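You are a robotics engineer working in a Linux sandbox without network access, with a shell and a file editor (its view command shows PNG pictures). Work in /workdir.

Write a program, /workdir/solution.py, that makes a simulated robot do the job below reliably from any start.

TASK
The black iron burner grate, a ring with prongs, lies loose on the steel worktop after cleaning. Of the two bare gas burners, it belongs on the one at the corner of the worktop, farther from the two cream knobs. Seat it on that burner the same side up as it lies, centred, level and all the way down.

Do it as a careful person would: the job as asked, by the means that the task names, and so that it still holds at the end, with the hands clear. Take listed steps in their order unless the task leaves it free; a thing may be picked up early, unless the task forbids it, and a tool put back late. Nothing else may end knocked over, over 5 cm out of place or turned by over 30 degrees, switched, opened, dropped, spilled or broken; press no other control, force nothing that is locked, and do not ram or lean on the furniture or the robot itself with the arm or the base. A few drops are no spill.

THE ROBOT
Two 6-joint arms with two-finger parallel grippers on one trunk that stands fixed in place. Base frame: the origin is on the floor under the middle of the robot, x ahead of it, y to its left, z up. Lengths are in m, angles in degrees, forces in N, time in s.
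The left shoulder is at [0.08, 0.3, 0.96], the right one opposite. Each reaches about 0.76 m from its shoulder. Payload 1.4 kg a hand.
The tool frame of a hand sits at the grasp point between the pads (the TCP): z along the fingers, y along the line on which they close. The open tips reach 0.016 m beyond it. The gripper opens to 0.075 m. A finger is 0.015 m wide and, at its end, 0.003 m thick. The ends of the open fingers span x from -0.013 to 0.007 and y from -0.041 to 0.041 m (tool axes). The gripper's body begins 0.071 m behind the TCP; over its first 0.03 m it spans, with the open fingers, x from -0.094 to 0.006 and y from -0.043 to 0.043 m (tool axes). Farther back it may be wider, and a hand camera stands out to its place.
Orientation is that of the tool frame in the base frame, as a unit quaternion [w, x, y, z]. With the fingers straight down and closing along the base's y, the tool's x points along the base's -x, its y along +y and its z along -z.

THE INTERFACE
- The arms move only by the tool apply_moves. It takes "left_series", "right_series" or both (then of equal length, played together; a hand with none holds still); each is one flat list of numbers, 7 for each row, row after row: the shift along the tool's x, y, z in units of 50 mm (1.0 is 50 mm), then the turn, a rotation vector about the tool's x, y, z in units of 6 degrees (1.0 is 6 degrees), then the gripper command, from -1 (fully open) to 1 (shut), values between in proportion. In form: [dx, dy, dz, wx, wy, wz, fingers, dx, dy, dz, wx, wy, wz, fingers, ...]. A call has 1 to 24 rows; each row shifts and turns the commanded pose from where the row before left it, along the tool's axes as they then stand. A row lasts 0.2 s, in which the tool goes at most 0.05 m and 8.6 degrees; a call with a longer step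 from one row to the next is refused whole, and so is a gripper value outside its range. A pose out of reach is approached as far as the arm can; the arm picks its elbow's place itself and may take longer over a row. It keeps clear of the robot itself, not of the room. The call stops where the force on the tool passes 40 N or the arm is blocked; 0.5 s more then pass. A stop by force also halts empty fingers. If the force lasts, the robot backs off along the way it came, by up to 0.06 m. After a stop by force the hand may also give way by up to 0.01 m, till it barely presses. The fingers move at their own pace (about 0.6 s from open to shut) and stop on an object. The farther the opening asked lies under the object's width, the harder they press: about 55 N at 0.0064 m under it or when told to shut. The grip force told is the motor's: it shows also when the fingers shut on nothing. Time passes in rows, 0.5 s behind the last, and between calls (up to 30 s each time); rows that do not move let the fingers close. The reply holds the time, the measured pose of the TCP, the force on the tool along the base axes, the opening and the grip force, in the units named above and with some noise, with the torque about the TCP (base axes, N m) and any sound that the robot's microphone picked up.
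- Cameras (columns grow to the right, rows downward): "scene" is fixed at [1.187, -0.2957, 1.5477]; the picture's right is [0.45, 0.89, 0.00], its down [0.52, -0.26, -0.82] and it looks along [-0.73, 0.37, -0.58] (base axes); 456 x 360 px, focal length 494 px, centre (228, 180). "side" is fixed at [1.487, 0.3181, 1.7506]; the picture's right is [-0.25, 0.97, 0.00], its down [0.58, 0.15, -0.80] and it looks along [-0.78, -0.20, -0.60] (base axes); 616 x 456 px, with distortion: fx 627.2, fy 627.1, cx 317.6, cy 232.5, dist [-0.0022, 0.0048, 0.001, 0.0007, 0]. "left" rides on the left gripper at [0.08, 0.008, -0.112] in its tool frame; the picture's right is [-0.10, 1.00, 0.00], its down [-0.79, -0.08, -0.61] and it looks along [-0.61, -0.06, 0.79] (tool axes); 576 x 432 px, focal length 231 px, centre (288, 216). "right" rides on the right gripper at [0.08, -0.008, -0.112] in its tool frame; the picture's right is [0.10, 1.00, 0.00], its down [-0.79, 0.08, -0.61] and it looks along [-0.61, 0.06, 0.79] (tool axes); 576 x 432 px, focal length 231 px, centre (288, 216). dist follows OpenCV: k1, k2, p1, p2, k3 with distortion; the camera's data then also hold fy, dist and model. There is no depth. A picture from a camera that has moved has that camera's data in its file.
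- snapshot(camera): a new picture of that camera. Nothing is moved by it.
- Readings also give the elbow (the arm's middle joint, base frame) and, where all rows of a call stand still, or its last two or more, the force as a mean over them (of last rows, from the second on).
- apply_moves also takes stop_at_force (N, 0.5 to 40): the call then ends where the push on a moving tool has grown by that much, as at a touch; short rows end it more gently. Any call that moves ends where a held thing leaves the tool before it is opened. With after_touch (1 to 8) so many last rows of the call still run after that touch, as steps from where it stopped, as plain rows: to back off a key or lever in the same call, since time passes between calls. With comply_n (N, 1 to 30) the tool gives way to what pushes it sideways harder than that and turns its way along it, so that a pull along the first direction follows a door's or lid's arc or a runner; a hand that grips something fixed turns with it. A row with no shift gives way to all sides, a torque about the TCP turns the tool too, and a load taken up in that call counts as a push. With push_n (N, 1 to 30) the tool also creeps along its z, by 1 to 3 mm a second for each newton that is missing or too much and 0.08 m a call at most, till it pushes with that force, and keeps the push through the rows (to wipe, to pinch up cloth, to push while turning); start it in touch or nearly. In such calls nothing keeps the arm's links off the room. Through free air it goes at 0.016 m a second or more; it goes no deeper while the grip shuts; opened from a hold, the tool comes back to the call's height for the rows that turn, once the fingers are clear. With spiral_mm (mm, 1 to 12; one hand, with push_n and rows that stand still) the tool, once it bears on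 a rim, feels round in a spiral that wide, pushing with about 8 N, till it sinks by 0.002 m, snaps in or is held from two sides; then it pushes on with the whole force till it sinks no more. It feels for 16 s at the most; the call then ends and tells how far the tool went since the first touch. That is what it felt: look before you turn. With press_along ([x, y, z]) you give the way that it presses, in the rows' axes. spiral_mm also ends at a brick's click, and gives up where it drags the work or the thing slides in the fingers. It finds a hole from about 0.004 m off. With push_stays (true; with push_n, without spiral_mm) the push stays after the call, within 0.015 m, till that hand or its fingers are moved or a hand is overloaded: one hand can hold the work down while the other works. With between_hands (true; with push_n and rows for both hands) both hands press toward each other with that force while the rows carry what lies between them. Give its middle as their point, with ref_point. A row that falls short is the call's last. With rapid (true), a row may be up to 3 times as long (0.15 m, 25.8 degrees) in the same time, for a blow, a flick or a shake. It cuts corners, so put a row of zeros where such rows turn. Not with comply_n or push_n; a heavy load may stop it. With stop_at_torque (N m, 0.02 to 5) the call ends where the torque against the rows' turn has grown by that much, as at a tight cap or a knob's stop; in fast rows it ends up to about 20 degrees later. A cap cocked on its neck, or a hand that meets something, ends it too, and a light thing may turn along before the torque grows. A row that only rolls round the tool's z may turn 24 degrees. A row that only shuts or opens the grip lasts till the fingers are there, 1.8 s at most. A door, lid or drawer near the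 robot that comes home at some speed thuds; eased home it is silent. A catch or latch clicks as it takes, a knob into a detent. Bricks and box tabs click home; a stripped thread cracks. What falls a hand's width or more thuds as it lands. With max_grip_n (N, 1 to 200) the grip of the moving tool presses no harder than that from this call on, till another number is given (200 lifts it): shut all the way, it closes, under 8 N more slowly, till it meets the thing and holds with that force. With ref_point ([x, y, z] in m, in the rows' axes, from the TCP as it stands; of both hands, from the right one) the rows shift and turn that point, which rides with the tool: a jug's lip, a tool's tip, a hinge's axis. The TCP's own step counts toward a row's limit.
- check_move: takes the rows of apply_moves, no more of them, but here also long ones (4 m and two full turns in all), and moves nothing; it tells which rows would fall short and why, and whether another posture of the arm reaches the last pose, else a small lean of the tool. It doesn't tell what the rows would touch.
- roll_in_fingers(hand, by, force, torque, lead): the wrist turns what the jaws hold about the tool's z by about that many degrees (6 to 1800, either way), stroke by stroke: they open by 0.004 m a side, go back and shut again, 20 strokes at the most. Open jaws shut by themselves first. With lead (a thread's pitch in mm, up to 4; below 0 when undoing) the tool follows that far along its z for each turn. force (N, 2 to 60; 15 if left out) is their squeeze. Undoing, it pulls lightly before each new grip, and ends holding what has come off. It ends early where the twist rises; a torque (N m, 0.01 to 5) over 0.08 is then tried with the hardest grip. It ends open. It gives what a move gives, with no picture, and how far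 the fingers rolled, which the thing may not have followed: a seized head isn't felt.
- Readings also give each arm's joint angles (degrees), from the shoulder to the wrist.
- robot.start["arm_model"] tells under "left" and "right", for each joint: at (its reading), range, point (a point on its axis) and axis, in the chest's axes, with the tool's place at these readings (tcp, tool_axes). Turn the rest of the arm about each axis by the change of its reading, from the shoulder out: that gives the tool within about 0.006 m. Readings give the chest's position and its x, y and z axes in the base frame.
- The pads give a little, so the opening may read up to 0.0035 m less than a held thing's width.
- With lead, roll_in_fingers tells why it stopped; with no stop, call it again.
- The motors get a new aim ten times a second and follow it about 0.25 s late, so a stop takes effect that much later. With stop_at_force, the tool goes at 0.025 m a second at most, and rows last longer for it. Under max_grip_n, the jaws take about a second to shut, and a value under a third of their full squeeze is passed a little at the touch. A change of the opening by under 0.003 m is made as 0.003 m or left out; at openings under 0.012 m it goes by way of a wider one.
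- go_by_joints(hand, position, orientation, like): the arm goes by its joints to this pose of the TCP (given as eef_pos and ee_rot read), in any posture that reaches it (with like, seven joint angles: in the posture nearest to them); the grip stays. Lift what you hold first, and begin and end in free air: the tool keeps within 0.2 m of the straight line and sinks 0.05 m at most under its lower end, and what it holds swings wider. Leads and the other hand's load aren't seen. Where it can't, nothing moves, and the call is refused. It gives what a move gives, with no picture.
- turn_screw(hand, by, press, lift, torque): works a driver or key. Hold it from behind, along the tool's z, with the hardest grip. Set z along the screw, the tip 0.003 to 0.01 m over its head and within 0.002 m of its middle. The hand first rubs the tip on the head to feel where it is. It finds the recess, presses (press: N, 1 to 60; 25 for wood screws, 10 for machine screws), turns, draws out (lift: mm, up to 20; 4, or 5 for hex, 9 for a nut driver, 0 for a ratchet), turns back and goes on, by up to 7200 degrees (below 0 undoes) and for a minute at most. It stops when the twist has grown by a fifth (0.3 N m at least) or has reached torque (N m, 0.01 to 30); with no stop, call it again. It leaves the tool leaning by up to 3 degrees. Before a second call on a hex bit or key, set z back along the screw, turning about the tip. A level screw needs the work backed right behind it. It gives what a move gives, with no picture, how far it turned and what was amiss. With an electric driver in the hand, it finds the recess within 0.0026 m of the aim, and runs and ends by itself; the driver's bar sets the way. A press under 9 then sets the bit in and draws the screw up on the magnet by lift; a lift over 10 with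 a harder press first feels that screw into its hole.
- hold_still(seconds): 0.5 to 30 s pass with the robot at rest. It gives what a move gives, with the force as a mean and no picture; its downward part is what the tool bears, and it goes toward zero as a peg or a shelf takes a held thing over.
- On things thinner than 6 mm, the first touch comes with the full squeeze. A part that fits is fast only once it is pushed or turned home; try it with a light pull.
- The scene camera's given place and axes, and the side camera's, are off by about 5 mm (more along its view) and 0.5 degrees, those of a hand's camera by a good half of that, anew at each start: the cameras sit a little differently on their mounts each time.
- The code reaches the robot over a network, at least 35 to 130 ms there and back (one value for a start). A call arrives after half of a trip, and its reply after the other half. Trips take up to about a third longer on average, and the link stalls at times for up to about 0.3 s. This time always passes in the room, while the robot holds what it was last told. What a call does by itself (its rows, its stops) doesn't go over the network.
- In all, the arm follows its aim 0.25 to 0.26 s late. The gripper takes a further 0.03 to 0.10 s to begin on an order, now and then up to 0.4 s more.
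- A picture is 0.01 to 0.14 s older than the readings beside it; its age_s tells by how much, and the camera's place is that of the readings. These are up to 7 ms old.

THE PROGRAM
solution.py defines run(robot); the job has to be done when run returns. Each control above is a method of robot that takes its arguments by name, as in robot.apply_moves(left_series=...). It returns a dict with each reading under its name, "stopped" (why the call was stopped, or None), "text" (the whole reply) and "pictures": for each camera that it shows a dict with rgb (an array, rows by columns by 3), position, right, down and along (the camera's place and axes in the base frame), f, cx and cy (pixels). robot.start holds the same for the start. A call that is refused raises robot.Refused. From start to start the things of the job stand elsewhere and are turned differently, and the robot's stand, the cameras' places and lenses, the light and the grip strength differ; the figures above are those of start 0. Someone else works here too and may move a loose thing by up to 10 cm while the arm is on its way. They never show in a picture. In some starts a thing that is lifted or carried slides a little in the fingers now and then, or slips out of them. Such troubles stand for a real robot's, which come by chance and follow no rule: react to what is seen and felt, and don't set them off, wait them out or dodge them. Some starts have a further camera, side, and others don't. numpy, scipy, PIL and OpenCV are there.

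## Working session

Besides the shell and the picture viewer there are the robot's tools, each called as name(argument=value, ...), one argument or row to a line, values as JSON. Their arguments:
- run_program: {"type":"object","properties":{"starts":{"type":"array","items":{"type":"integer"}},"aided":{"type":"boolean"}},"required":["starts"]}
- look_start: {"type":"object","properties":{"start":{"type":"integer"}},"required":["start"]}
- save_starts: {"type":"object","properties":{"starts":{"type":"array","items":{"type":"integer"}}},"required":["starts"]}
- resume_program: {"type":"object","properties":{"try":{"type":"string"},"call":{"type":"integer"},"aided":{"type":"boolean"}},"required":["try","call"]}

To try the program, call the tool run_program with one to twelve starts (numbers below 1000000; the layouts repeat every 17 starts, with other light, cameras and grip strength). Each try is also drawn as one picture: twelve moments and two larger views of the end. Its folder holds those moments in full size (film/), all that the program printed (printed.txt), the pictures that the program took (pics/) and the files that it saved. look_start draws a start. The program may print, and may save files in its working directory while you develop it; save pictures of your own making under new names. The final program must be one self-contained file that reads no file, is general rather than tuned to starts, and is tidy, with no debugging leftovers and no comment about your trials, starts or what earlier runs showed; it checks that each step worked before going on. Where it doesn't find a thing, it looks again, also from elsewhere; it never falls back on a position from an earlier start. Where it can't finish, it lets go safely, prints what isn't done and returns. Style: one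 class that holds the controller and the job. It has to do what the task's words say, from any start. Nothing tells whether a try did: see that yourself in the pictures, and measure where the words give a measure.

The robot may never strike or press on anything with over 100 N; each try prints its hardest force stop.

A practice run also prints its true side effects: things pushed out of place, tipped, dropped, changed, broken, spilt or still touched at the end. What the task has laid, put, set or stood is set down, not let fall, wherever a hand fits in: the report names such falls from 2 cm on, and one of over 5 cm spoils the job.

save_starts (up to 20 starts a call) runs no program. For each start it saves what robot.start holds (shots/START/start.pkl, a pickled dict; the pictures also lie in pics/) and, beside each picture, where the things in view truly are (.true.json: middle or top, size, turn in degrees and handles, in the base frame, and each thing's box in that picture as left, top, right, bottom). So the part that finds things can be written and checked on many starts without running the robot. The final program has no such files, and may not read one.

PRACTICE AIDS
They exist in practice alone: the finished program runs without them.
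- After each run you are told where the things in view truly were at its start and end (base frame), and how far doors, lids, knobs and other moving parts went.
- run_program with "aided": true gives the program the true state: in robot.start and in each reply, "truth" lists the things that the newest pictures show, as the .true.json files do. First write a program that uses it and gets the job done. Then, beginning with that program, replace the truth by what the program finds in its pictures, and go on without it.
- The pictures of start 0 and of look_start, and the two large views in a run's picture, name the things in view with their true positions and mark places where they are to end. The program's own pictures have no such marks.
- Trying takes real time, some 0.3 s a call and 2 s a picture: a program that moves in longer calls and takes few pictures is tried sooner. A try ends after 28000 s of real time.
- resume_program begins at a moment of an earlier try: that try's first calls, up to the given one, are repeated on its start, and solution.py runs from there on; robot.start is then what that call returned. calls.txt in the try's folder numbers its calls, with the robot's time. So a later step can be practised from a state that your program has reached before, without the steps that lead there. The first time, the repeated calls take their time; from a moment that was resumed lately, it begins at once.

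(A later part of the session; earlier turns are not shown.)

```bash
cd /workdir && sed -n 1,330p solution.py
```

```text
"""Seat the loose burner grate on the burner at the corner of the worktop.

The grate and the burner are found by fitting their outlines to the pictures.
A prong that is pinched by its sides pivots under the grate's weight, so the
grate is lifted by a short prong clamped end to end. Where one arm cannot reach
both ends of the way, the grate is set down in between for the other one.
Lengths are in m and angles in radians; poses are 4 x 4 matrices.
"""
from collections import Counter
from types import SimpleNamespace

import cv2
import numpy as np
from scipy.ndimage import map_coordinates
from scipy.optimize import minimize
from scipy.spatial.transform import Rotation

DEG = np.pi / 180
CIRCLE = np.arange(0, 360, 5) * DEG
QUARTERS = np.arange(4) * 90 * DEG

# The grate, from its middle at the level of its feet. The corners of a prong
# are (distance from the middle, height, radius of the rounded edge).
LONG_PRONG = np.array([
    [42.9, 19.9, 3.2], [96.0, 20.3, 3.3], [133.4, 20.1, 3.3], [138.1, 16.0, 3.3],
    [138.8, 5.0, 2.9], [135.8, 3.8, 3.2], [117.8, 9.9, 3.1], [94.0, 4.6, 3.5],
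    [88.3, 7.2, 3.2], [69.0, 14.0, 2.5]]) / 1000
SHORT_PRONG = np.array([
    [66.5, 19.6, 3.0], [96.0, 20.0, 3.7], [115.0, 19.0, 4.0], [118.0, 11.3, 3.4],
    [93.2, 4.0, 2.9], [88.0, 7.3, 2.5]]) / 1000
RING = np.array([95.3, 4.9, 3.6]) / 1000

# The burner, from its middle at the level of the worktop.
BOWL_RIM = np.array([0.114, -0.004, 0.0])
CAPS = np.array([[31, -2, -2.4], [-1, 30, -2.4], [-33, -2, -2.4], [-1, -34, -2.4]]) / 1000

# The outline of a finger as its hand's camera sees it, in tool axes, with y
# counted outward from the pad.
FINGER = np.array([
    [-74.7, 0.0, -55.4], [-40.9, 1.3, -26.4], [-17.4, 0.0, 1.2], [-5.1, 0.0, 14.7],
    [3.5, 0.8, 17.2], [7.0, 1.6, 15.5], [6.6, 7.1, -12.7], [8.4, 21.4, -51.6]]) / 1000

# How far a fit may leave its first guess: shifts, then turns, in base axes.
FREE = np.array([0.02, 0.02, 0.02, 0.1, 0.1, 0.1])
STEADY = np.array([0.02, 0.02, 0.02, 0.01, 0.01, 0.01])
LEVEL = np.array([0.02, 0.02, 0.02, 1e-6, 1e-6, 0.1])
LYING = np.array([0.02, 0.02, 1e-6, 1e-6, 1e-6, 0.1])
UNTURNED = np.array([0.02, 0.02, 0.02, 1e-6, 1e-6, 1e-6])
WIDE_REACHES = 10, 8, 6, 4, 3, 2, 2

# The arms: the side of each, and the axis and stiffness (N m a radian) of each joint.
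HANDS = {"left": 1, "right": -1}
JOINT_AXES = np.eye(3)[[2, 1, 1, 1, 0, 2]]
STIFFNESS = np.array([80, 80, 70, 11, 10, 10])
MOST_TRIM = np.repeat([0.025, 4 * DEG], 3)
ANY_ERROR = np.array([1, 1, 1, 0.05, 0.05, 0.05])
LEVEL_ERROR = np.array([1, 1, 0, 0, 0, 0.05])
OPEN, SHUT = -1.0, 1.0

# Where the fingers take a prong that lies along x, and what they then read.
GRIP_POINT, GRIP_WIDTHS = np.array([0.0925, 0.003, 0.0205]), (0.052, 0.061)
PULL_POINT, PULL_WIDTHS = np.array([0.115, 0.0, 0.021]), (0.003, 0.013)
PULL = "pull"

WEIGHT = 7.3
LIFT = 0.018
TRAVEL_HEIGHT = 1.0
LOOKOUT_HEIGHT = 1.15
TOLERANCE = 0.004
ROUNDS = 12


# ---------------------------------------------------------------- geometry

def turn(x=0.0, y=0.0, z=0.0):
    """The pose that turns by this rotation vector."""
    result = np.eye(4)
    result[:3, :3] = Rotation.from_rotvec([x, y, z]).as_matrix()
    return result


def shift(x=0.0, y=0.0, z=0.0):
    result = np.eye(4)
    result[:3, 3] = x, y, z
    return result


def turn_about(point, vector):
    return shift(*point) @ turn(*vector) @ shift(*-point)


def transform(pose, points):
    return points @ pose[..., :3, :3].swapaxes(-1, -2) + pose[..., None, :3, 3]


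def inverse(pose):
    return np.linalg.inv(pose)


def length(vectors):
    return np.linalg.norm(vectors, axis=-1)


def unit(vectors):
    return vectors / (length(vectors)[..., None] + 1e-12)


def rotation_vector(pose):
    return Rotation.from_matrix(pose[:3, :3]).as_rotvec()


def difference(pose, other):
    """The shift and the turn, in base axes, that lead from other to pose."""
    return np.r_[(pose - other)[:3, 3], rotation_vector(pose @ inverse(other))]


def nudged(pose, step):
    """The pose after a shift and a turn about its own origin, in base axes."""
    return shift(*step[:3]) @ turn_about(pose[:3, 3], step[3:]) @ pose


def heading(pose):
    return np.arctan2(pose[1, 0], pose[0, 0])


def slant(pose):
    return np.arccos(min(pose[2, 2], 1.0))


def around(profile, angles):
    """Rows (radius, ...) as rows (x, y, ...) at these angles about the z axis."""
    profile = np.atleast_2d(profile)
    return np.vstack([np.c_[profile[:, :1] * [np.cos(a), np.sin(a)], profile[:, 1:]]
                      for a in np.atleast_1d(angles)])


# ---------------------------------------------------------------- outlines

def make_shape(plates, wires=()):
    """A dark body of plates and wires, each given as rows (x, y, z, edge radius)."""
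    beads, tangents = [], []
    for plate in plates:
        sides = unit(np.roll(plate, -1, 0)[:, :3] - plate[:, :3])
        beads.append(plate)
        tangents.append(unit(sides + np.roll(sides, 1, 0)))
    for line in [np.vstack([plate, plate[:1]]) for plate in plates] + list(wires):
        for a, b in zip(line, line[1:]):
            count = max(1, round(length((b - a)[:3]) / 0.003))
            beads.append(a + np.outer((np.arange(count) + 0.5) / count, b - a))
            tangents.append(np.tile(unit((b - a)[:3]), (count, 1)))
    beads = np.vstack(beads)
    return SimpleNamespace(points=beads[:, :3], radii=beads[:, 3], tangents=np.vstack(tangents),
                           plates=list(plates), wires=list(wires))


GRATE = make_shape(
    [around(LONG_PRONG if k % 2 else SHORT_PRONG, k * 45 * DEG) for k in range(8)],
    [around(RING, (k * 45 + np.linspace(7, 38, 21)) * DEG) for k in range(8)])
BOWL = make_shape([around(BOWL_RIM, np.arange(0, 360, 2) * DEG)])


def grate_with_bowl(grate, burner):
    """Both as one shape, in the grate's frame."""
    rim = BOWL.plates[0].copy()
    rim[:, :3] = transform(inverse(grate) @ burner, rim[:, :3])
    return make_shape(GRATE.plates + [rim], GRATE.wires)


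def fingers(opening):
    plate = np.c_[FINGER + [0, opening / 2, 0], np.zeros(len(FINGER))]
    return make_shape([plate, plate * [1, -1, 1, 1]])


def make_view(picture):
    rgb = np.asarray(picture["rgb"], np.float32)
    axes = np.array([picture[name] for name in ("right", "down", "along")]).T
    return SimpleNamespace(
        rgb=rgb, grey=cv2.GaussianBlur(rgb.mean(2), (0, 0), 0.6),
        hidden=np.zeros(rgb.shape[:2], np.uint8),
        pose=shift(*picture["position"]) @ turn(*rotation_vector(axes)),
        focal=np.array([picture["f"], picture.get("fy", picture["f"])]),
        centre=np.array([picture["cx"], picture["cy"]]) - 0.5, dist=picture.get("dist"))


def pixels(view, points):
    local = transform(inverse(view.pose), points)
    depth = np.maximum(local[..., 2], 0.005)
    x, y = local[..., 0] / depth, local[..., 1] / depth
    if view.dist is not None:
        k1, k2, p1, p2, k3 = view.dist
        r = np.minimum(x * x + y * y, 2.0)
        x, y = (x * k + 2 * p1 * x * y + p2 * (r + 2 * x * x),
                y * k + p1 * (r + 2 * y * y) + 2 * p2 * x * y)
    return np.clip(np.stack([x, y], -1) * view.focal + view.centre, -3e4, 3e4)


def sample(image, at):
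    return map_coordinates(image, [at[..., 1], at[..., 0]], order=1, mode="nearest")


def masked(mask, at, zoom=1):
    """Which of these pixels lie in the mask or outside the picture."""
    at = (at + 0.5) * zoom - 0.5
    return map_coordinates(mask, [at[..., 1], at[..., 0]], order=0, cval=1) > 0


def silhouette(view, shape, pose, zoom=1):
    def fixed_point(points):
        at = (pixels(view, transform(pose, points)) + 0.5) * zoom - 0.5
        return np.round(at * 8).astype(np.int32)

    mask = np.zeros(np.multiply(view.grey.shape, zoom), np.uint8)
    for plate in shape.plates:
        cv2.fillPoly(mask, [fixed_point(plate[:, :3])], 1, shift=3)
    depths = transform(inverse(view.pose) @ pose, shape.points)[:, 2]
    for at, radius, depth in zip(fixed_point(shape.points).tolist(), shape.radii, depths):
        if depth > 0.015 and radius > 0:
            cv2.circle(mask, at, int(radius / depth * view.focal[0] * zoom * 8), 1, -1, shift=3)
    return mask


def contour(view, shape, pose, dark):
    """Points on the shape's outline that stand free of the shape dark: their
    places, their pixels and the outward normals in the picture."""
    beads = np.tile(transform(pose, shape.points), (2, 1))
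    tangents = np.vstack([shape.tangents, -shape.tangents]) @ pose[:3, :3].T
    rays = beads - view.pose[:3, 3]
    outward = np.cross(tangents, unit(rays))
    points = beads + unit(outward) * np.tile(shape.radii, 2)[:, None]
    at = pixels(view, points)
    normals = unit(pixels(view, points + 1e-4 * tangents) - at)[:, ::-1] * [1, -1]
    body = silhouette(view, dark, pose, 3)
    seen = ((length(outward) > 0.25) & (rays @ view.pose[:3, 2] > 0.03) & ~masked(view.hidden, at)
            & ~masked(body, at + normals, 3) & ~masked(body, at + 2.5 * normals, 3))
    return points[seen], at[seen], normals[seen]


def edge_offsets(view, at, normals, reach):
    """How far along each normal the picture steps from dark to light, and where it does."""
    steps = np.arange(-reach - 1, reach + 1.01, 0.5)
    profile = sample(view.grey, at[:, None] + normals[:, None] * steps[:, None])
    steps = steps[2:-2]
    slope = profile[:, 3:-1] - profile[:, 1:-3]
    contrast = (profile[:, 4:] - profile[:, :-4]) / (profile[:, 4:] + 8)
    before, middle, after = slope[:, :-2], slope[:, 1:-1], slope[:, 2:]
    peak = (middle > before) & (middle >= after) & (contrast[:, 1:-1] > 0.17)
    merit = peak * middle * np.exp(-0.5 * (steps[1:-1] / reach) ** 2)
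    exact = steps[1:-1] + 0.25 * peak * (before - after) / np.minimum(before - 2 * middle + after, -1e-6)
    best = np.arange(len(at)), merit.argmax(1)
    return exact[best], merit[best] > 0


def fit(view, shape, guess, freedom, reaches, dark=None):
    """Pull a shape's outline onto the picture's edges, within ever shorter reaches (pixels).

    Gives the pose, the count and share of outline points that then lie on an
    edge, and the doubt that these leave about its x and y."""
    pose = guess
    for reach in reaches:
        points, at, normals = contour(view, shape, pose, dark or shape)
        if len(at) < 20:
            return SimpleNamespace(pose=guess, count=0, share=0.0, doubt=1.0)
        pull = np.stack([((pixels(view, points + 1e-5 * axis) - at) * normals).sum(1) / 1e-5
                         for axis in np.eye(3)], 1)
        noise = np.hypot(1.0, 0.0007 * length(pull))
        jacobian = np.c_[pull, np.cross(points - pose[:3, 3], pull)] / noise[:, None]
        offsets, found = edge_offsets(view, at, normals * noise[:, None], reach)
        prior = np.diag((reach / freedom) ** 2)
        step = np.zeros(6)
        for _ in range(5):
            weighted = jacobian.T * found / (1 + ((offsets - jacobian @ step) * 3 / reach) ** 2)
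            information = weighted @ jacobian + prior
            step = np.linalg.solve(information, weighted @ offsets + prior @ difference(guess, pose))
        pose = nudged(pose, step)
    good = found & (np.abs(offsets - jacobian @ step) < 0.9)
    level = inverse(information[np.ix_([0, 1, 5], [0, 1, 5])])
    return SimpleNamespace(pose=pose, count=good.sum(), share=good.mean(),
                           doubt=np.sqrt(np.trace(level[:2, :2])))


def convincing(found):
    """The less of an outline is in view, the more of it has to lie on edges."""
    return found.doubt < 0.0009 and found.share > 0.5 + 2 / np.sqrt(found.count + 1)


def likely_poses(view, shape, guess, pivot, count=5):
    """Poses near the guess at which the shape covers dark pixels and has light ones round it."""
    points, at, normals = contour(view, shape, guess, shape)
    if len(at) < 20:
        return []
    keep = np.linspace(0, len(at) - 1, 200).astype(int)
    across = normals[keep] @ view.pose[:3, :2].T
    probes = transform(inverse(guess), np.vstack([points[keep] - 0.003 * across,
                                                  points[keep] + 0.007 * across]))
    random, spread = np.random.default_rng(0), np.repeat([0.012, 3 * DEG], 3)
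    steps = random.normal(size=(count, 600, 6)) * spread
    for blur, scatter in (3, 0.4), (2.5, 0.25), (2, 0.15), (1.5, 0.08), (1, 0.0):
        moves = np.tile(np.eye(4), steps.shape[:2] + (1, 1))
        turns = Rotation.from_rotvec(steps.reshape(-1, 6)[:, 3:])
        moves[..., :3, :3] = turns.as_matrix().reshape(count, -1, 3, 3)
        moves[..., :3, 3] = steps[..., :3] + pivot
        poses = moves @ shift(*-pivot) @ guess
        at = pixels(view, transform(poses, probes))
        light = np.log(cv2.GaussianBlur(view.grey, (0, 0), blur) + 8)
        inside, outside = np.split(sample(light, at), 2, -1)
        unseen = np.logical_or(*np.split(masked(view.hidden, at), 2, -1))
        order = np.argsort(-(np.clip(outside - inside, -0.5, 0.5) * ~unseen).sum(-1))
        best = np.take_along_axis(steps, order[:, :8, None], 1)
        steps = np.repeat(best, 25, 1) + random.normal(size=(count, 200, 6)) * spread * scatter
    return list(poses[np.arange(count), order[:, 0]])


# ---------------------------------------------------------------- searching

CELL = 0.003
AREA = np.stack(np.meshgrid(np.arange(0.2, 1.2, CELL), np.arange(-0.7, 0.7, CELL), [0.0],
                            indexing="ij"), -1)[:, :, 0]


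def from_above(view, height):
    """The log brightness of the level area at this height, and which of it is in view."""
    at = pixels(view, AREA + [0, 0, height])
    return np.log(sample(view.grey, at) + 8), ~masked(view.hidden, at)


def stencil_sums(values, seen, offsets):
    """For each cell, the sum of the seen values at these offsets from it, and their count."""
    cells = np.round(offsets / CELL).astype(int)
    half = np.abs(cells).max()
```

```bash
cd /workdir && sed -n '331,$p' solution.py
```

```text
    kernel = np.zeros((2 * half + 1, 2 * half + 1), np.float32)
    np.add.at(kernel, tuple((cells + half).T), 1)
    return np.array([cv2.filter2D(np.float32(layer), -1, kernel, borderType=cv2.BORDER_CONSTANT)
                     for layer in (values * seen, seen)])


def peaks(scores, count, apart):
    """The best places in a stack of score maps, as (layer, x, y)."""
    for _ in range(count):
        layer, row, column = np.unravel_index(scores.argmax(), scores.shape)
        yield layer, AREA[row, column, 0], AREA[row, column, 1]
        scores = np.where(length(AREA - AREA[row, column]) < apart, -np.inf, scores)


def find_bowls(view, freedom):
    """The poses of the black, round drip bowls; their size tells their rough height."""
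    heights = np.arange(0.76, 1.03, 0.025)
    scores = []
    for height in heights:
        light, seen = from_above(view, height)
        inside, inside_count = stencil_sums(light, seen, around([[0.07], [0.09], [0.105]], CIRCLE))
        outside, outside_count = stencil_sums(light, seen, around([[0.124], [0.134]], CIRCLE))
        contrast = outside / (outside_count + 0.01) - inside / (inside_count + 0.01)
        scores.append(contrast * (inside_count > 1.2 * len(CIRCLE)) * (outside_count > 0.8 * len(CIRCLE)))
    bowls = []
    for layer, x, y in peaks(np.array(scores), 5, 0.1):
        bowl = fit(view, BOWL, shift(x, y, heights[layer]), freedom, (8, 6, 6, 4, 3, 2, 2))
        if (bowl.share > 0.6 and bowl.count > 110
                and all(length((bowl.pose - other)[:2, 3]) > 0.15 for other in bowls)):
            bowls.append(bowl.pose)
    return bowls


def floor_beyond(view, bowl, other):
    """The share of a strip past a bowl, away from the other one, that is seen not to be steel."""
    away = (bowl - other)[:2, 3]
    frame = shift(*bowl[:3, 3]) @ turn(z=np.arctan2(away[1], away[0]))

    def colours(points):
        at = pixels(view, transform(frame, points))
        at = at[~masked(view.hidden, at)]
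        return np.log(np.stack([sample(view.rgb[..., k], at) for k in range(3)], -1) + 8)

    steel = np.median(colours(around([0.133, 0], CIRCLE)), 0)
    strip = np.mgrid[0.2:0.7:0.02, -0.1:0.1:0.02, 0:1].reshape(3, -1).T
    return (np.ptp(colours(strip) - steel, axis=1) > 0.4).sum() / len(strip)


def find_corner_bowl(view, freedom):
    """The bowl past which the worktop ends; where that is out of view, the one next to the robot."""
    bowls = find_bowls(view, freedom)[:2]

    def merit(bowl):
        floor = sum(floor_beyond(view, bowl, other) for other in bowls if other is not bowl)
        return floor - 0.5 * length(bowl[:2, 3])

    bowl = max(bowls, key=merit, default=None)
    return None if bowl is None or length(bowl[:2, 3]) > 0.82 else bowl


def find_burner(view, bowl, height):
    """The exact pose of a bowl's burner, from its four pale caps, at this height of the worktop."""
    def discs(*radii):
        return (CAPS[:, None] + around([[r, 0] for r in radii], CIRCLE[::3])).reshape(-1, 3)

    def pose_at(step):
        return nudged(guess, np.array([step[0] / 1000, step[1] / 1000, 0, 0, 0, step[2] * DEG]))

    def dullness(step):
        gaps, caps = (np.sqrt(sample(view.grey, pixels(view, transform(pose_at(step), points)))).mean()
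                      for points in probes)
        return gaps - caps

    ray = (bowl - view.pose)[:3, 3]
    guess = shift(*bowl[:3, 3] + ray * (height - bowl[2, 3]) / ray[2])
    probes = discs(0.019, 0.021), discs(0.004, 0.008, 0.012)
    start = min(np.mgrid[-4:5:4, -4:5:4, -45:45:15].reshape(3, -1).T, key=dullness)
    simplex = start + np.vstack([np.zeros(3), 2 * np.eye(3)])
    best = minimize(dullness, start, method="Nelder-Mead", options={"initial_simplex": simplex})
    return pose_at(best.x) if best.fun < -1 and length(best.x[:2]) < 8 else None


def find_grate(view, bowl, freedom):
    """The fit of the grate, wherever it lies on the worktop or over this bowl."""
    layers = []
    for height in bowl[2, 3] + np.array([RING[1], 0.016]):
        light, seen = from_above(view, height)
        disc = cv2.getStructuringElement(cv2.MORPH_ELLIPSE, (17, 17))
        thin_and_dark = np.clip(cv2.morphologyEx(light, cv2.MORPH_BLACKHAT, disc) * 2 - 0.3, 0, 1)
        over_bowl = masked(silhouette(view, BOWL, bowl), pixels(view, AREA + [0, 0, height]))
        layers.append((thin_and_dark, seen & ~over_bowl))
    ring = stencil_sums(*layers[0], around(RING[:1], CIRCLE))
    turns = np.arange(0, 90, 3) * DEG
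    scores = []
    for angle in turns:
        prongs = np.vstack([around(np.arange(0.08, 0.119, 0.005)[:, None], angle + QUARTERS),
                            around(np.arange(0.065, 0.139, 0.004)[:, None], angle + QUARTERS + 45 * DEG)])
        gaps = around([[0.06], [0.075], [0.12], [0.135]], angle + (np.arange(8) + 0.5) * 45 * DEG)
        iron, iron_count = ring + stencil_sums(*layers[1], prongs)
        stray, stray_count = stencil_sums(*layers[1], gaps)
        scores.append(iron / (iron_count + 12) - stray / (stray_count + 1))
    scores = np.array(scores)
    on_bowl = np.where(length(AREA[..., :2] - bowl[:2, 3]) < 0.025, scores, -np.inf)
    fits = []
    for layer, x, y in {*peaks(scores, 4, 0.02), *peaks(on_bowl, 3, 0.008)}:
        guess = shift(x, y, bowl[2, 3]) @ turn(z=turns[layer])
        for reaches in (4, 3, 2), (3, 2, 2):
            grate = fit(view, GRATE, guess, freedom, reaches, grate_with_bowl(guess, bowl))
            guess = grate.pose
        fits.append(grate)
    return max(filter(convincing, fits), key=lambda grate: grate.count, default=None)


def find_both(view):
    """The fit of the grate and the pose of its burner in a fixed camera's view."""
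    bowl = find_corner_bowl(view, UNTURNED)
    grate = None if bowl is None else find_grate(view, bowl, LEVEL)
    return grate, grate and find_burner(view, bowl, grate.pose[2, 3])


def find_both_aslant(view):
    """The same in a hand's view, which is first turned until what it shows lies level."""
    def level(pose):
        correction = turn_about(view.pose[:3, 3], np.cross(pose[:3, 2], [0, 0, 1]))
        view.pose = correction @ view.pose
        return correction @ pose

    bowl = find_corner_bowl(view, FREE)
    grate = None if bowl is None else find_grate(view, level(bowl), FREE)
    if grate is None:
        return None, None
    level(grate.pose)
    return find_both(view)


# ---------------------------------------------------------------- arms

def arm_geometry(model, chest):
    """The lengths of an arm, from the joint axes in the robot's own model of it."""
    points, axes = np.array(model["point"]), np.array(model["axis"])
    wrist = points[5] + axes[5] * (axes[5] @ (points[6] - points[5]))
    return SimpleNamespace(
        foot=np.r_[points[0, :2], points[1, 2]] + chest, offset=length((points[1] - points[0])[:2]),
        links=length(np.diff([points[1], points[3], points[4], wrist], axis=0)),
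        wrist=np.array(model["tool_axes"]) @ (wrist - model["tcp"]))


def joints_for(arm, tool):
    """The angles (swing, shoulder, elbow, wrist pitch, wrist yaw, roll) for one
    tool pose or a stack of them, and the reach that the arm has left there."""
    upper, fore, last = arm.links
    x, y, z = np.moveaxis(tool[..., :3, :3] @ arm.wrist + tool[..., :3, 3] - arm.foot, -1, 0)
    swing = np.arctan2(y, x)
    cos, sin = np.cos(swing)[..., None], np.sin(swing)[..., None]
    ahead = cos * tool[..., 0, :3] + sin * tool[..., 1, :3]
    aside = cos * tool[..., 1, :3] - sin * tool[..., 0, :3]
    pitch = np.arctan2(ahead[..., 2], tool[..., 2, 2]) % (2 * np.pi)
    out, up = np.hypot(x, y) - arm.offset - last * np.sin(pitch), z - last * np.cos(pitch)
    span = np.hypot(out, up)
    elbow = np.arccos(np.clip((span ** 2 - upper ** 2 - fore ** 2) / (2 * upper * fore), -1, 0.965))
    shoulder = np.arctan2(out, up) - np.arctan2(fore * np.sin(elbow), upper + fore * np.cos(elbow))
    angles = [swing, shoulder, elbow, pitch - shoulder - elbow,
              -np.arcsin(aside[..., 2]), np.arctan2(aside[..., 0], aside[..., 1])]
    return np.stack(angles, -1), upper + fore - span


def joint_frames(arm, angles):
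    """The poses of the six joints and, last, that of the tool."""
    steps = [arm.foot, (arm.offset, 0, 0), *((0, 0, link) for link in arm.links), (0, 0, 0)]
    frames = [np.eye(4)]
    for step, axis, angle in zip(steps, JOINT_AXES, angles):
        frames.append(frames[-1] @ shift(*step) @ turn(*axis * angle))
    return frames[1:] + [frames[-1] @ shift(*-arm.wrist)]


def load_torques(arm, angles, centre):
    """The joint torques that bear the grate's weight, acting at this point."""
    return np.array([frame[:3, :3] @ axis @ np.cross(centre - frame[:3, 3], [0, 0, WEIGHT])
                     for frame, axis in zip(joint_frames(arm, angles), JOINT_AXES)])


def arm_shape(arm, tool):
    """Strings of balls, a little fuller than the arm, its gripper and its camera."""
    def balls(frame, *rows):
        rows = np.array(rows)
        return np.c_[transform(frame, rows[:, :3]), rows[:, 3]]

    frames = joint_frames(arm, joints_for(arm, tool)[0])
    links = [balls(frame, [0, 0, 0, 0.048]) for frame in frames[1:5]]
    gripper = balls(tool, [-0.044, 0, -0.095, 0.055], [-0.02, 0, -0.035, 0.048], [0, 0, -0.01, 0.036])
    corners = (0, 0.04), (0, -0.04), (-0.09, -0.04), (-0.09, 0.04)
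    rail = balls(tool, *([x, y, -0.085, 0.025] for x, y in corners))
    return make_shape([rail], [np.vstack(links + [gripper]),
                               balls(frames[4], [0, 0, 0, 0.04], [-0.065, 0, 0, 0.042]),
                               balls(tool, [0, 0, -0.15, 0.018], [0.088, 0, -0.115, 0.028])])


def leaning(azimuth, tilt):
    """The tool with its fingers tilted from straight down toward this azimuth."""
    return turn(z=azimuth) @ turn(y=np.pi - tilt)


def resting(arm, swing, height):
    """The tool drawn in toward its arm's foot, at this swing of the arm."""
    return shift(*arm.foot[:2], height) @ turn(z=swing) @ shift(0.3) @ leaning(0, 35 * DEG)


def end_as_read(arm, leg, start):
    """What the readings will be at the end of a leg, if the joints read as wrongly as at its start."""
    read, planned_start, planned_end = joints_for(arm, np.array([start, leg.start, leg.end]))[0]
    end = joint_frames(arm, planned_end + read - planned_start)[-1]
    end[:3, 3] = (leg.end + start - leg.start)[:3, 3]
    return end


def swinging_path(arm, start, end, stride, least):
    """Tool poses from start to end that go round the arm's foot and ease in and
    out, each with the share of the way that it has come."""
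    swing = joints_for(arm, end)[0][0] - joints_for(arm, start)[0][0]
    rest = difference(turn_about(arm.foot, [0, 0, -swing]) @ end, start)
    whole = difference(end, start)
    count = int(max(1.6 * length(whole[:3]) / stride, 0.5 * length(whole[3:]) / stride, least)) + 1
    shares = (1 - np.cos(np.linspace(0, np.pi, count + 1)[1:])) / 2
    return [(share, turn_about(arm.foot, [0, 0, swing * share]) @ nudged(start, rest * share))
            for share in shares]


def rows_between(start, end, grip):
    """The rows of apply_moves that lead from one commanded pose to another."""
    whole = difference(end, start)
    count = int(max(length(whole[:3]) / 0.049, length(whole[3:]) / (8.4 * DEG))) + 1
    poses = [nudged(start, whole * k / count) for k in range(count + 1)]
    steps = [inverse(a) @ b for a, b in zip(poses, poses[1:])]
    return [np.r_[step[:3, 3] / 0.05, rotation_vector(step) / (6 * DEG), grip] for step in steps]


# ---------------------------------------------------------------- planning

def strain(arm, tools):
    """How awkward it is to work at these tool poses; infinite where the arm can't."""
    angles, spare = joints_for(arm, shift(z=LIFT) @ tools)
    spare = spare - arm.shortfall
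    pitch, yaw, roll = np.moveaxis(np.abs(angles[..., 3:]) / DEG, -1, 0)
    cost = (np.maximum(0.03 - spare, 0) / 0.018) ** 2 + (yaw / 45) ** 4 + (roll / 70) ** 4
    return np.where((spare > 0.0065) & (pitch < 80) & (yaw < 70) & (roll < 100), cost, np.inf)


def plan_carry(arms, grate, burner, misses):
    """The first leg of the easiest way to the burner, or None where the grate is too far off to lift.

    A kind of hold counts as harder for each time that it has missed."""
    lying = (heading(grate) - heading(burner) + 45 * DEG) % (90 * DEG) - 45 * DEG
    skews = np.r_[np.clip(lying, -20 * DEG, 20 * DEG), np.arange(-15, 16, 5) * DEG]
    seats = [burner @ turn(z=skew) for skew in skews]
    side = np.sign((inverse(burner) @ grate)[1, 3])
    halts = [burner @ shift(-nearer, side * aside) @ turn(z=angle) for nearer in (0.03, 0.045, 0.06)
             for aside in np.arange(0.15, 0.31, 0.015) for angle in CIRCLE[:18:2]]
    halts = [halt for halt in halts if transform(inverse(burner) @ halt, GRATE.points)[:, 0].min() > -0.165]
    places = np.array([grate] + seats + halts)

    kinds = [(hand, way, tilt) for hand in arms for way in (-1, 1) for tilt in (30, 35, 40, 44, 48)]
    grips = [shift(*GRIP_POINT * [1, -way, 1]) @ leaning(way * 90 * DEG, tilt * DEG) for _, way, tilt in kinds]
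    holds = np.array([[turn(z=prong) @ grip for prong in QUARTERS] for grip in grips])
    by_prong = np.array([strain(arms[hand], places[:, None] @ hold) + ((tilt - 30) / 18) ** 3
                         for (hand, _, tilt), hold in zip(kinds, holds)])
    costs = by_prong.min(2) + [[2.5 + 0.3 * misses[kind] ** 3] for kind in kinds]
    to_go = np.r_[np.inf, 0, 0.3 + (skews[1:] / (20 * DEG)) ** 2, np.full(len(halts), np.inf)]
    for _ in range(2):
        to_go = np.minimum(to_go, (costs + (costs + to_go).min(1, keepdims=True)).min(0))
    totals = costs[:, :1] + costs + to_go
    if np.isinf(totals.min()):
        return None
    kind, place = np.unravel_index(totals.argmin(), totals.shape)
    first, last = holds[kind, by_prong[kind, [0, place]].argmin(1)]
    return SimpleNamespace(kind=kinds[kind], hand=kinds[kind][0], hold=first, start=grate @ first,
                           end=places[place] @ last, seats=place <= len(seats))


def plan_pull(arms, grate):
    """How to slide the grate nearer by the end of a prong, or None where none is in reach."""
    holds = [turn(z=prong) @ shift(*PULL_POINT) @ leaning(np.pi, 45 * DEG) for prong in CIRCLE[::9]]
    choices = [(strain(arms[hand], grate @ hold), hand, hold) for hand in arms for hold in holds]
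    cost, hand, hold = min(choices, key=lambda choice: choice[0])
    start = grate @ hold
    end = shift(*0.08 * unit((start - grate)[:2, 3])) @ start
    return None if np.isinf(cost) else SimpleNamespace(kind=PULL, hand=hand, hold=hold, start=start, end=end)


# ---------------------------------------------------------------- the job

class GrateSeater:
    """Moves the arms and does the job. A step that didn't work raises RuntimeError."""

    def __init__(self, robot):
        self.robot = robot
        self.readings = robot.start
        self.cameras = [name for name in robot.start["pictures"] if name not in HANDS]
        self.burners = {}
        self.misses = Counter()
        self.hand_at_work = None
        self.hands_out = list(HANDS)
        self.arms = {hand: arm_geometry(robot.start["arm_model"][hand], robot.start["chest position"])
                     for hand in HANDS}
        for hand, arm in self.arms.items():
            arm.grip, arm.burden, arm.shortfall = OPEN, np.zeros(3), 0.0
            arm.mount, arm.mount_count = np.eye(4), 0
            self.restart_from_readings(hand)

    # Moving

    def tool(self, hand):
        w, x, y, z = self.readings[f"{hand}_ee_rot"]
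        return shift(*self.readings[f"{hand}_eef_pos"]) @ turn(*Rotation.from_quat([x, y, z, w]).as_rotvec())

    def opening(self, hand):
        return self.readings[f"{hand}_grip_width"]

    def restart_from_readings(self, hand):
        arm = self.arms[hand]
        arm.goal = arm.command = self.tool(hand)
        arm.load, arm.trim = 0.0, np.zeros(6)

    def rows_to(self, hand, goal, load, trim, stride):
        """Rows that lead the soft joints by as much as the borne share of the grate makes them sag."""
        arm, rows = self.arms[hand], []
        for share, pose in swinging_path(arm, arm.goal, goal, stride, 6 * abs(load - arm.load)):
            angles = joints_for(arm, nudged(pose, arm.trim + share * (trim - arm.trim)))[0]
            sag = load_torques(arm, angles, transform(pose, arm.burden)[0]) / STIFFNESS
            command = joint_frames(arm, angles + sag * (arm.load + share * (load - arm.load)))[-1]
            rows += rows_between(arm.command, command, arm.grip)
            arm.command = command
        arm.goal, arm.load, arm.trim = goal, load, trim
        return rows

    def play(self, rows):
        count = max(map(len, rows.values()))
        for hand in rows:
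            rows[hand] += [np.r_[np.zeros(6), self.arms[hand].grip]] * (count - len(rows[hand]))
        for first in range(0, count, 24):
            series = {f"{hand}_series": np.ravel(rows[hand][first:first + 24]).tolist() for hand in rows}
            try:
                self.readings = self.robot.apply_moves(**series)
                if self.readings["stopped"] or "out of reach" in self.readings["text"]:
                    raise RuntimeError(self.readings["stopped"] or "a pose was out of reach")
            except (RuntimeError, self.robot.Refused):
                for hand in rows:
                    self.restart_from_readings(hand)
                raise

    def move(self, goals, load=0.0, trim=np.zeros(6), stride=0.045):
        self.play({hand: self.rows_to(hand, goal, load, trim, stride) for hand, goal in goals.items()})

    def move_exactly(self, hand, goal, within, load=0.0, stride=0.015, weights=ANY_ERROR):
        """Move, then trim the command until the readings agree with the goal. A trim holds only nearby."""
        arm = self.arms[hand]
        trim = arm.trim * (length((goal - arm.goal)[:3, 3]) < 0.05)
        for _ in range(8):
            self.move({hand: goal}, load, trim, stride)
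            error = difference(goal, self.tool(hand))
            if length(error * weights) < within:
                return
            trim = np.clip(trim + error * (weights > 0), -MOST_TRIM, MOST_TRIM)
        if length(error * weights) > 0.03:
            raise RuntimeError(f"the {hand} hand was held back")

    def set_grip(self, hand, grip):
        self.arms[hand].grip = grip
        self.play({hand: [np.r_[np.zeros(6), grip]] * 3})

    def ease_down(self, hand):
        """Give in to the held grate until the worktop bears it and the hand sinks no further."""
        for _ in range(6):
            before = self.tool(hand)
            self.move({hand: shift(z=-0.008) @ before})
            if (before - self.tool(hand))[2, 3] < 0.002:
                return

    def clear_hands(self):
        """Let go of the grate where it lies, draw back and swing the hands out of the cameras' way."""
        hand = self.hand_at_work
        if hand:
            if self.arms[hand].grip == SHUT and self.opening(hand) > 0.002:
                self.ease_down(hand)
            self.set_grip(hand, OPEN)
            self.move({hand: shift(z=0.01) @ self.tool(hand) @ shift(z=-0.06)}, stride=0.025)
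            self.hand_at_work = None
        if self.hands_out:
            self.move({hand: shift(z=max(0, TRAVEL_HEIGHT - self.tool(hand)[2, 3])) @ self.arms[hand].goal
                       for hand in self.hands_out})
            self.move({hand: resting(self.arms[hand], HANDS[hand] * 75 * DEG, TRAVEL_HEIGHT + 0.02)
                       for hand in self.hands_out})
            self.hands_out = []

    # Looking

    def view(self, camera):
        """A new picture with the robot masked. A hand's own fingers tell how its camera sits."""
        view = make_view(self.robot.snapshot(camera=camera)["pictures"][camera])
        if camera not in HANDS:
            for hand, arm in self.arms.items():
                view.hidden |= silhouette(view, arm_shape(arm, self.tool(hand)), np.eye(4))
            return view
        arm, tool, shape = self.arms[camera], self.tool(camera), fingers(self.opening(camera))
        view.hidden[int(view.centre[1] + 0.3 * view.focal[1]):] = 1
        seen = fit(view, shape, tool, 0.3 * UNTURNED, WIDE_REACHES)
        if seen.share > 0.6 and seen.count > arm.mount_count:
            arm.mount, arm.mount_count = inverse(seen.pose) @ tool, seen.count
        view.pose = tool @ arm.mount @ inverse(tool) @ view.pose
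        view.hidden |= cv2.dilate(silhouette(view, shape, tool), np.ones((11, 11), np.uint8))
        return view

    def look_from_afar(self, freedom):
        """The poses of the grate and of its burner by the fixed cameras, or None.

        Each camera measures from the burner as it first saw it, so that its own error drops out."""
        found = []
        for camera in self.cameras:
            view, burner = self.view(camera), self.burners.get(camera)
            if burner is None:
                grate, burner = find_both(view)
                self.burners[camera] = burner
            else:
                grate = find_grate(view, burner, freedom)
            if grate and burner is not None:
                found.append((grate.count, grate.pose, burner))
        if not found:
            return None
        counts, grates, burners = map(np.array, zip(*found))
        offsets, best = (grates - burners)[:, :2, 3], counts.argmax()
        mean = np.average(offsets, 0, counts * (length(offsets - offsets[best]) < 0.008))
        return grates[best], shift(*offsets[best] - mean) @ burners[best]

    def look_by_hand(self, hand, swing):
        self.hands_out = [hand]
        self.move({hand: resting(self.arms[hand], -HANDS[hand] * swing, LOOKOUT_HEIGHT)})
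        grate, burner = find_both_aslant(self.view(hand))
        self.clear_hands()
        return None if burner is None else (grate.pose, burner)

    def survey(self):
        """The poses of the grate and of its burner, from wherever they can be seen."""
        found = self.look_from_afar(LYING) or self.look_from_afar(FREE)
        for swing in 25 * DEG, 40 * DEG:
            for hand in HANDS:
                found = found or self.look_by_hand(hand, swing)
        if not found:
            raise RuntimeError("the grate or its burner isn't to be seen")
        return found

    def sight(self, hand, guess, dark, rough=False):
        """The grate's pose near a guess, as this hand's camera and readings have it."""
        view = self.view(hand)
        if rough:
            others = likely_poses(view, dark, guess, self.tool(hand)[:3, 3])
        else:
            others = [shift(*way * axis) @ guess for axis in np.eye(3) for way in (-0.004, 0.004)]
        best = max((fit(view, GRATE, pose, FREE if rough else STEADY, WIDE_REACHES, dark)
                    for pose in [guess] + others), key=lambda grate: grate.count)
        jump = difference(best.pose, guess)
        if best.share < 0.6 or length(jump[:3]) > 0.06 or length(jump[3:]) > 20 * DEG:
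            raise RuntimeError("the grate isn't where it was seen")
        return best.pose

    # Handling

    def take(self, leg, grate, burner):
        """Bring the fingers round the prong by sight and shut them."""
        hand, arm, dark = leg.hand, self.arms[leg.hand], grate_with_bowl(grate, burner)
        self.hands_out = [hand]
        self.move({hand: shift(z=0.05) @ leg.start @ shift(z=-0.06)})
        grate = self.sight(hand, grate, dark, rough=True)
        planned, spare = joints_for(arm, np.array([leg.start, grate @ leg.hold]))[1]
        arm.shortfall = max(arm.shortfall, planned - spare)
        if spare < 0.006:
            raise RuntimeError("the prong is farther off than it seemed")
        self.hand_at_work = hand
        self.move_exactly(hand, grate @ leg.hold @ shift(z=-0.04), 0.005, stride=0.025)
        grate = self.sight(hand, grate, dark)
        for _ in range(4):
            self.move_exactly(hand, grate @ leg.hold, 0.0025)
            grate = self.sight(hand, grate, dark)
            miss = (inverse(self.tool(hand)) @ grate @ leg.hold)[:3, 3]
            if length(miss * [1, 0.5, 1]) < 0.003:
                self.set_grip(hand, SHUT)
                self.check_hold(leg)
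                return
        raise RuntimeError("the fingers didn't get round the prong")

    def check_hold(self, leg):
        least, most = PULL_WIDTHS if leg.kind == PULL else GRIP_WIDTHS
        if not least < self.opening(leg.hand) < most:
            raise RuntimeError("the fingers don't hold the prong")

    def carry(self, leg):
        """Lift the held grate just clear of the worktop, carry it and set it down."""
        self.arms[leg.hand].burden = inverse(leg.hold)[:3, 3]
        start = self.tool(leg.hand)
        end = end_as_read(self.arms[leg.hand], leg, start)
        for pose in start, end:
            self.move_exactly(leg.hand, shift(z=LIFT) @ pose, 0.005, load=1.0, stride=0.025)
            self.check_hold(leg)
        drift = self.set_down(leg, end)
        if leg.seats:
            self.centre(leg, drift)

    def set_down(self, leg, pose):
        """Hover over this pose and lower the grate; gives how far the hand drifted in lowering it."""
        self.move_exactly(leg.hand, shift(z=0.003) @ pose, 0.0015,
                          load=1.0, stride=0.005, weights=LEVEL_ERROR)
        hovering = self.tool(leg.hand)
        self.move({leg.hand: shift(z=-0.006) @ pose})
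        self.check_hold(leg)
        return (self.tool(leg.hand) - hovering)[:2, 3]

    def centre(self, leg, drift):
        """Shift the held grate to the burner's middle, as far as the cameras see past the arm."""
        for _ in range(4):
            found = self.look_from_afar(LYING)
            if not found:
                return
            grate, burner = found
            way = (burner - grate)[:2, 3]
            if not 0.6 * TOLERANCE < length(way) < 0.04:
                return
            drift = self.set_down(leg, shift(*way - drift) @ self.tool(leg.hand))

    def pull(self, leg):
        self.move({leg.hand: end_as_read(self.arms[leg.hand], leg, self.tool(leg.hand))}, stride=0.012)
        self.check_hold(leg)

    def advance(self, grate, burner):
        """Take the grate one leg of its way."""
        leg = plan_carry(self.arms, grate, burner, self.misses) or plan_pull(self.arms, grate)
        if leg is None:
            raise RuntimeError("the grate is out of reach")
        self.misses[leg.kind] += 1
        self.take(leg, grate, burner)
        self.misses[leg.kind] = 0
        if leg.kind == PULL:
            self.pull(leg)
        else:
            self.carry(leg)

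    def work(self):
        """Look with the hands clear, and go on until the grate is seen to lie centred and level."""
        state = "the grate wasn't found"
        for rounds_left in range(ROUNDS, -1, -1):
            try:
                self.clear_hands()
                grate, burner = self.survey()
                offset = length((grate - burner)[:2, 3])
                state = f"the grate was last seen {1000 * offset:.0f} mm from the corner burner's middle"
                if offset < TOLERANCE and slant(grate) < 4 * DEG:
                    print(f"Done: {state}.")
                    return
                if rounds_left:
                    self.advance(grate, burner)
            except (RuntimeError, self.robot.Refused) as trouble:
                print(f"A step failed: {trouble}.")
        print(f"Not done, the grate isn't seated: {state}.")


def run(robot):
    GrateSeater(robot).work()
```

View /workdir/my/ends_013.png

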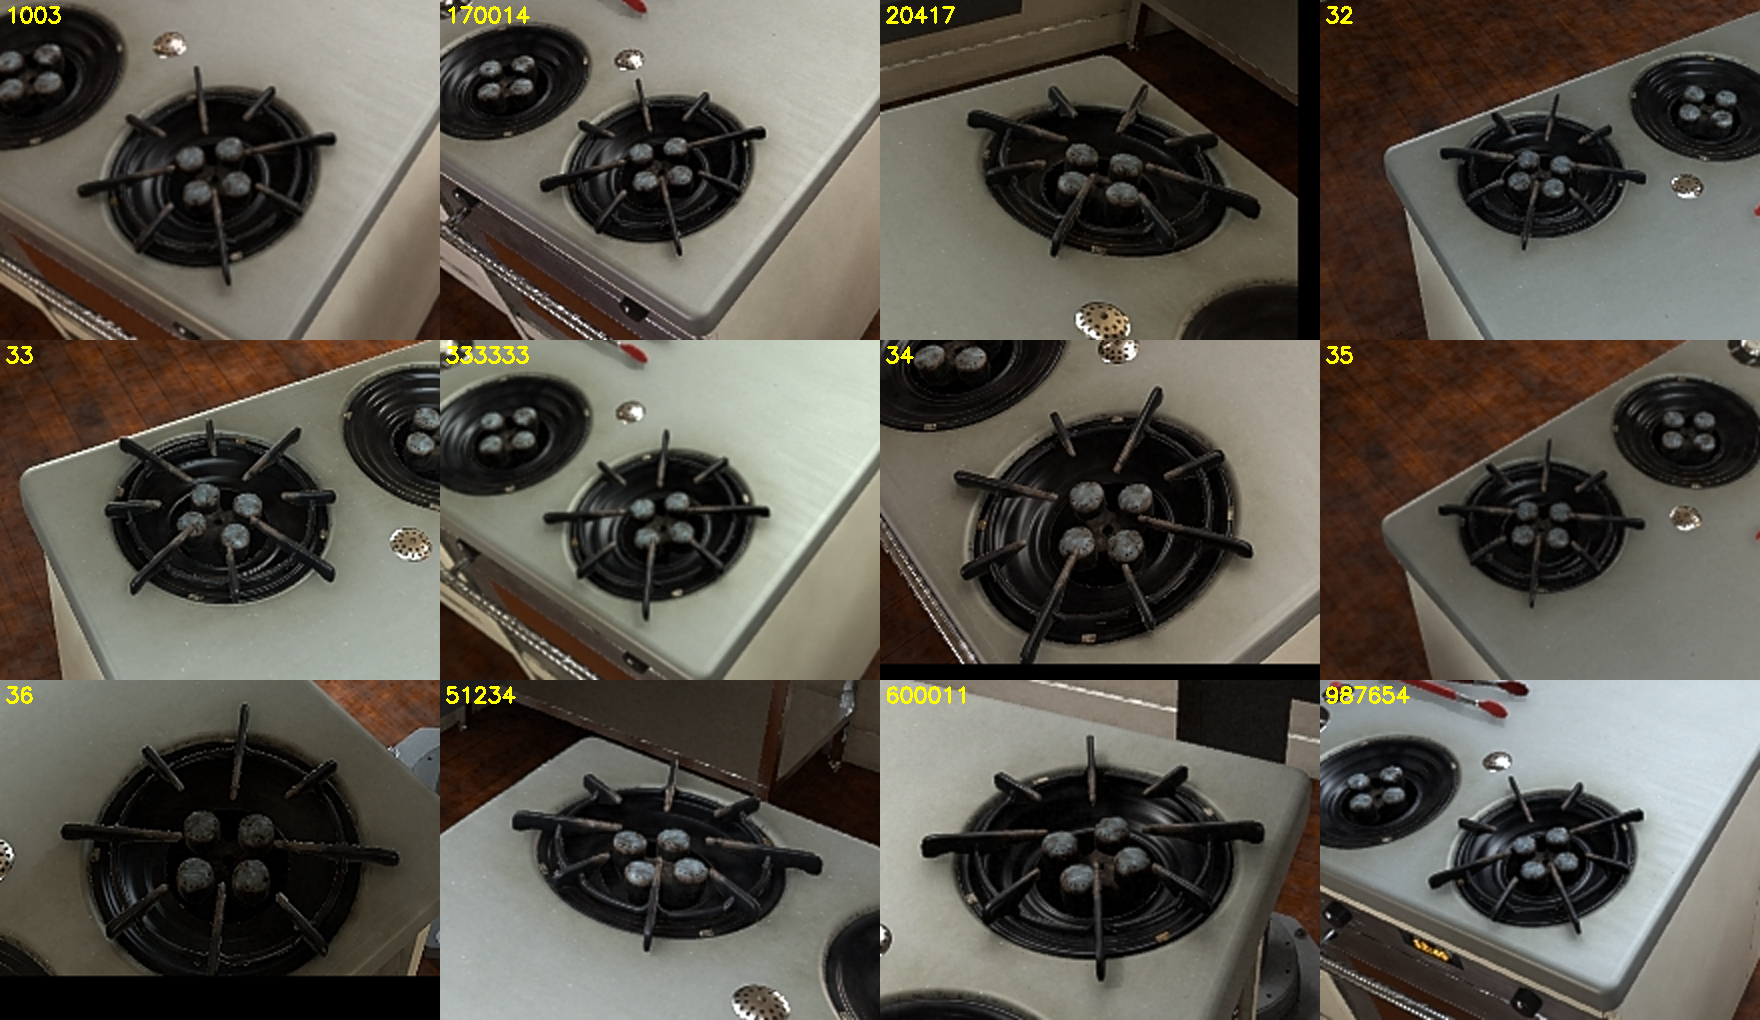

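```bash
cd /workdir && for d in runs/012_* runs/013_*; do echo "== $d"; cat $d/printed.txt; done; ls runs/013_start34; cat ends.py; cat build.sh; cat ed.py
```

```text
== runs/012_start20
A step failed: the grate isn't where it was seen.
A step failed: stopped in row 7 (left hand): the held thing left the tool; the commanded pose is now the measured one.
Done: the grate was last seen 1 mm from the corner burner's middle.
== runs/012_start21
Done: the grate was last seen 1 mm from the corner burner's middle.
== runs/012_start22
Done: the grate was last seen 1 mm from the corner burner's middle.
== runs/012_start23
A step failed: the grate isn't where it was seen.
Done: the grate was last seen 2 mm from the corner burner's middle.
== runs/012_start24
Done: the grate was last seen 2 mm from the corner burner's middle.
== runs/012_start25
Done: the grate was last seen 1 mm from the corner burner's middle.
== runs/012_start26
Done: the grate was last seen 2 mm from the corner burner's middle.
== runs/012_start27
Done: the grate was last seen 2 mm from the corner burner's middle.
== runs/012_start28
Done: the grate was last seen 2 mm from the corner burner's middle.
== runs/012_start29
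A step failed: the grate isn't where it was seen.
Done: the grate was last seen 1 mm from the corner burner's middle.
== runs/012_start30
Done: the grate was last seen 0 mm from the corner burner's middle.
== runs/012_start31
Done: the grate was last seen 2 mm from the corner burner's middle.
== runs/013_start1003
A step failed: stopped in row 12 (right hand): the held thing left the tool; the commanded pose is now the measured one.
A step failed: the grate isn't where it was seen.
A step failed: stopped in row 6 (left hand): the held thing left the tool; the commanded pose is now the measured one.
Done: the grate was last seen 1 mm from the corner burner's middle.
== runs/013_start170014
Done: the grate was last seen 2 mm from the corner burner's middle.
== runs/013_start20417
Done: the grate was last seen 1 mm from the corner burner's middle.
== runs/013_start32
A step failed: the grate isn't where it was seen.
Done: the grate was last seen 2 mm from the corner burner's middle.
== runs/013_start33
Done: the grate was last seen 1 mm from the corner burner's middle.
== runs/013_start333333
Done: the grate was last seen 3 mm from the corner burner's middle.
== runs/013_start34
A step failed: stopped in row 7 (right hand): the held thing left the tool; the commanded pose is now the measured one.
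A step failed: stopped in row 7 (left hand): the held thing left the tool; the commanded pose is now the measured one.
A step failed: stopped in row 10 (left hand): the held thing left the tool; the commanded pose is now the measured one.
Done: the grate was last seen 2 mm from the corner burner's middle.
== runs/013_start35
Done: the grate was last seen 2 mm from the corner burner's middle.
== runs/013_start36
Done: the grate was last seen 2 mm from the corner burner's middle.
== runs/013_start51234
Done: the grate was last seen 1 mm from the corner burner's middle.
== runs/013_start600011
A step failed: stopped in row 6 (right hand): the held thing left the tool; the commanded pose is now the measured one.
Done: the grate was last seen 1 mm from the corner burner's middle.
== runs/013_start987654
A step failed: stopped in row 5 (left hand): the held thing left the tool; the commanded pose is now the measured one.
Done: the grate was last seen 1 mm from the corner burner's middle.
calls.txt
film
film.png
pics
printed.txt
solution.py
import sys,glob,json,cv2,numpy as np,re,os
ims=[]
for r in sorted(glob.glob('runs/'+sys.argv[1]+'_*')):
    f=sorted(glob.glob(r+'/pics/*scene.png'))[-1]; c=json.load(open(f[:-4]+'.json')); im=cv2.imread(f)
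    n=int(r.split('start')[1]); t=json.load(open(sorted(glob.glob(f'shots/{n%17}/**/*.true.json',recursive=True),key=os.path.getsize)[-1]))
    p=np.array([x for x in t['things'] if 'seat' in x['name']][0]['top'])-c['position']
    u,v=[int(c['f']*(p@c[a])/(p@c['along'])+c[b]) for a,b in (('right','cx'),('down','cy'))]
    im=cv2.copyMakeBorder(im,150,150,150,150,cv2.BORDER_CONSTANT)[v+65:v+235,u+40:u+260]
    im=cv2.resize(im,None,fx=2,fy=2,interpolation=cv2.INTER_CUBIC); cv2.putText(im,f"{n}{'' if glob.glob(r+'/pics/*side.png') else ' no side'}",(5,22),0,.7,(0,255,255),2); ims.append(im)
while len(ims)%4: ims.append(0*ims[0])
cv2.imwrite(f'my/ends_{sys.argv[1]}.png',np.vstack([np.hstack(ims[k:k+4]) for k in range(0,len(ims),4)]))
cd /workdir; cat src/a_vision.py src/b_arm.py src/c_job.py > prog.py
if [ "$1" = final ]; then cp prog.py solution.py; else cat prog.py src/z_debug.py "$@" > solution.py; fi
python -c "import solution"
def sub(path, pairs):
    s=open(path).read()
    for a,b in pairs:
        assert s.count(a)==1,(path,a,s.count(a)); s=s.replace(a,b)
    open(path,'w').write(s)
```

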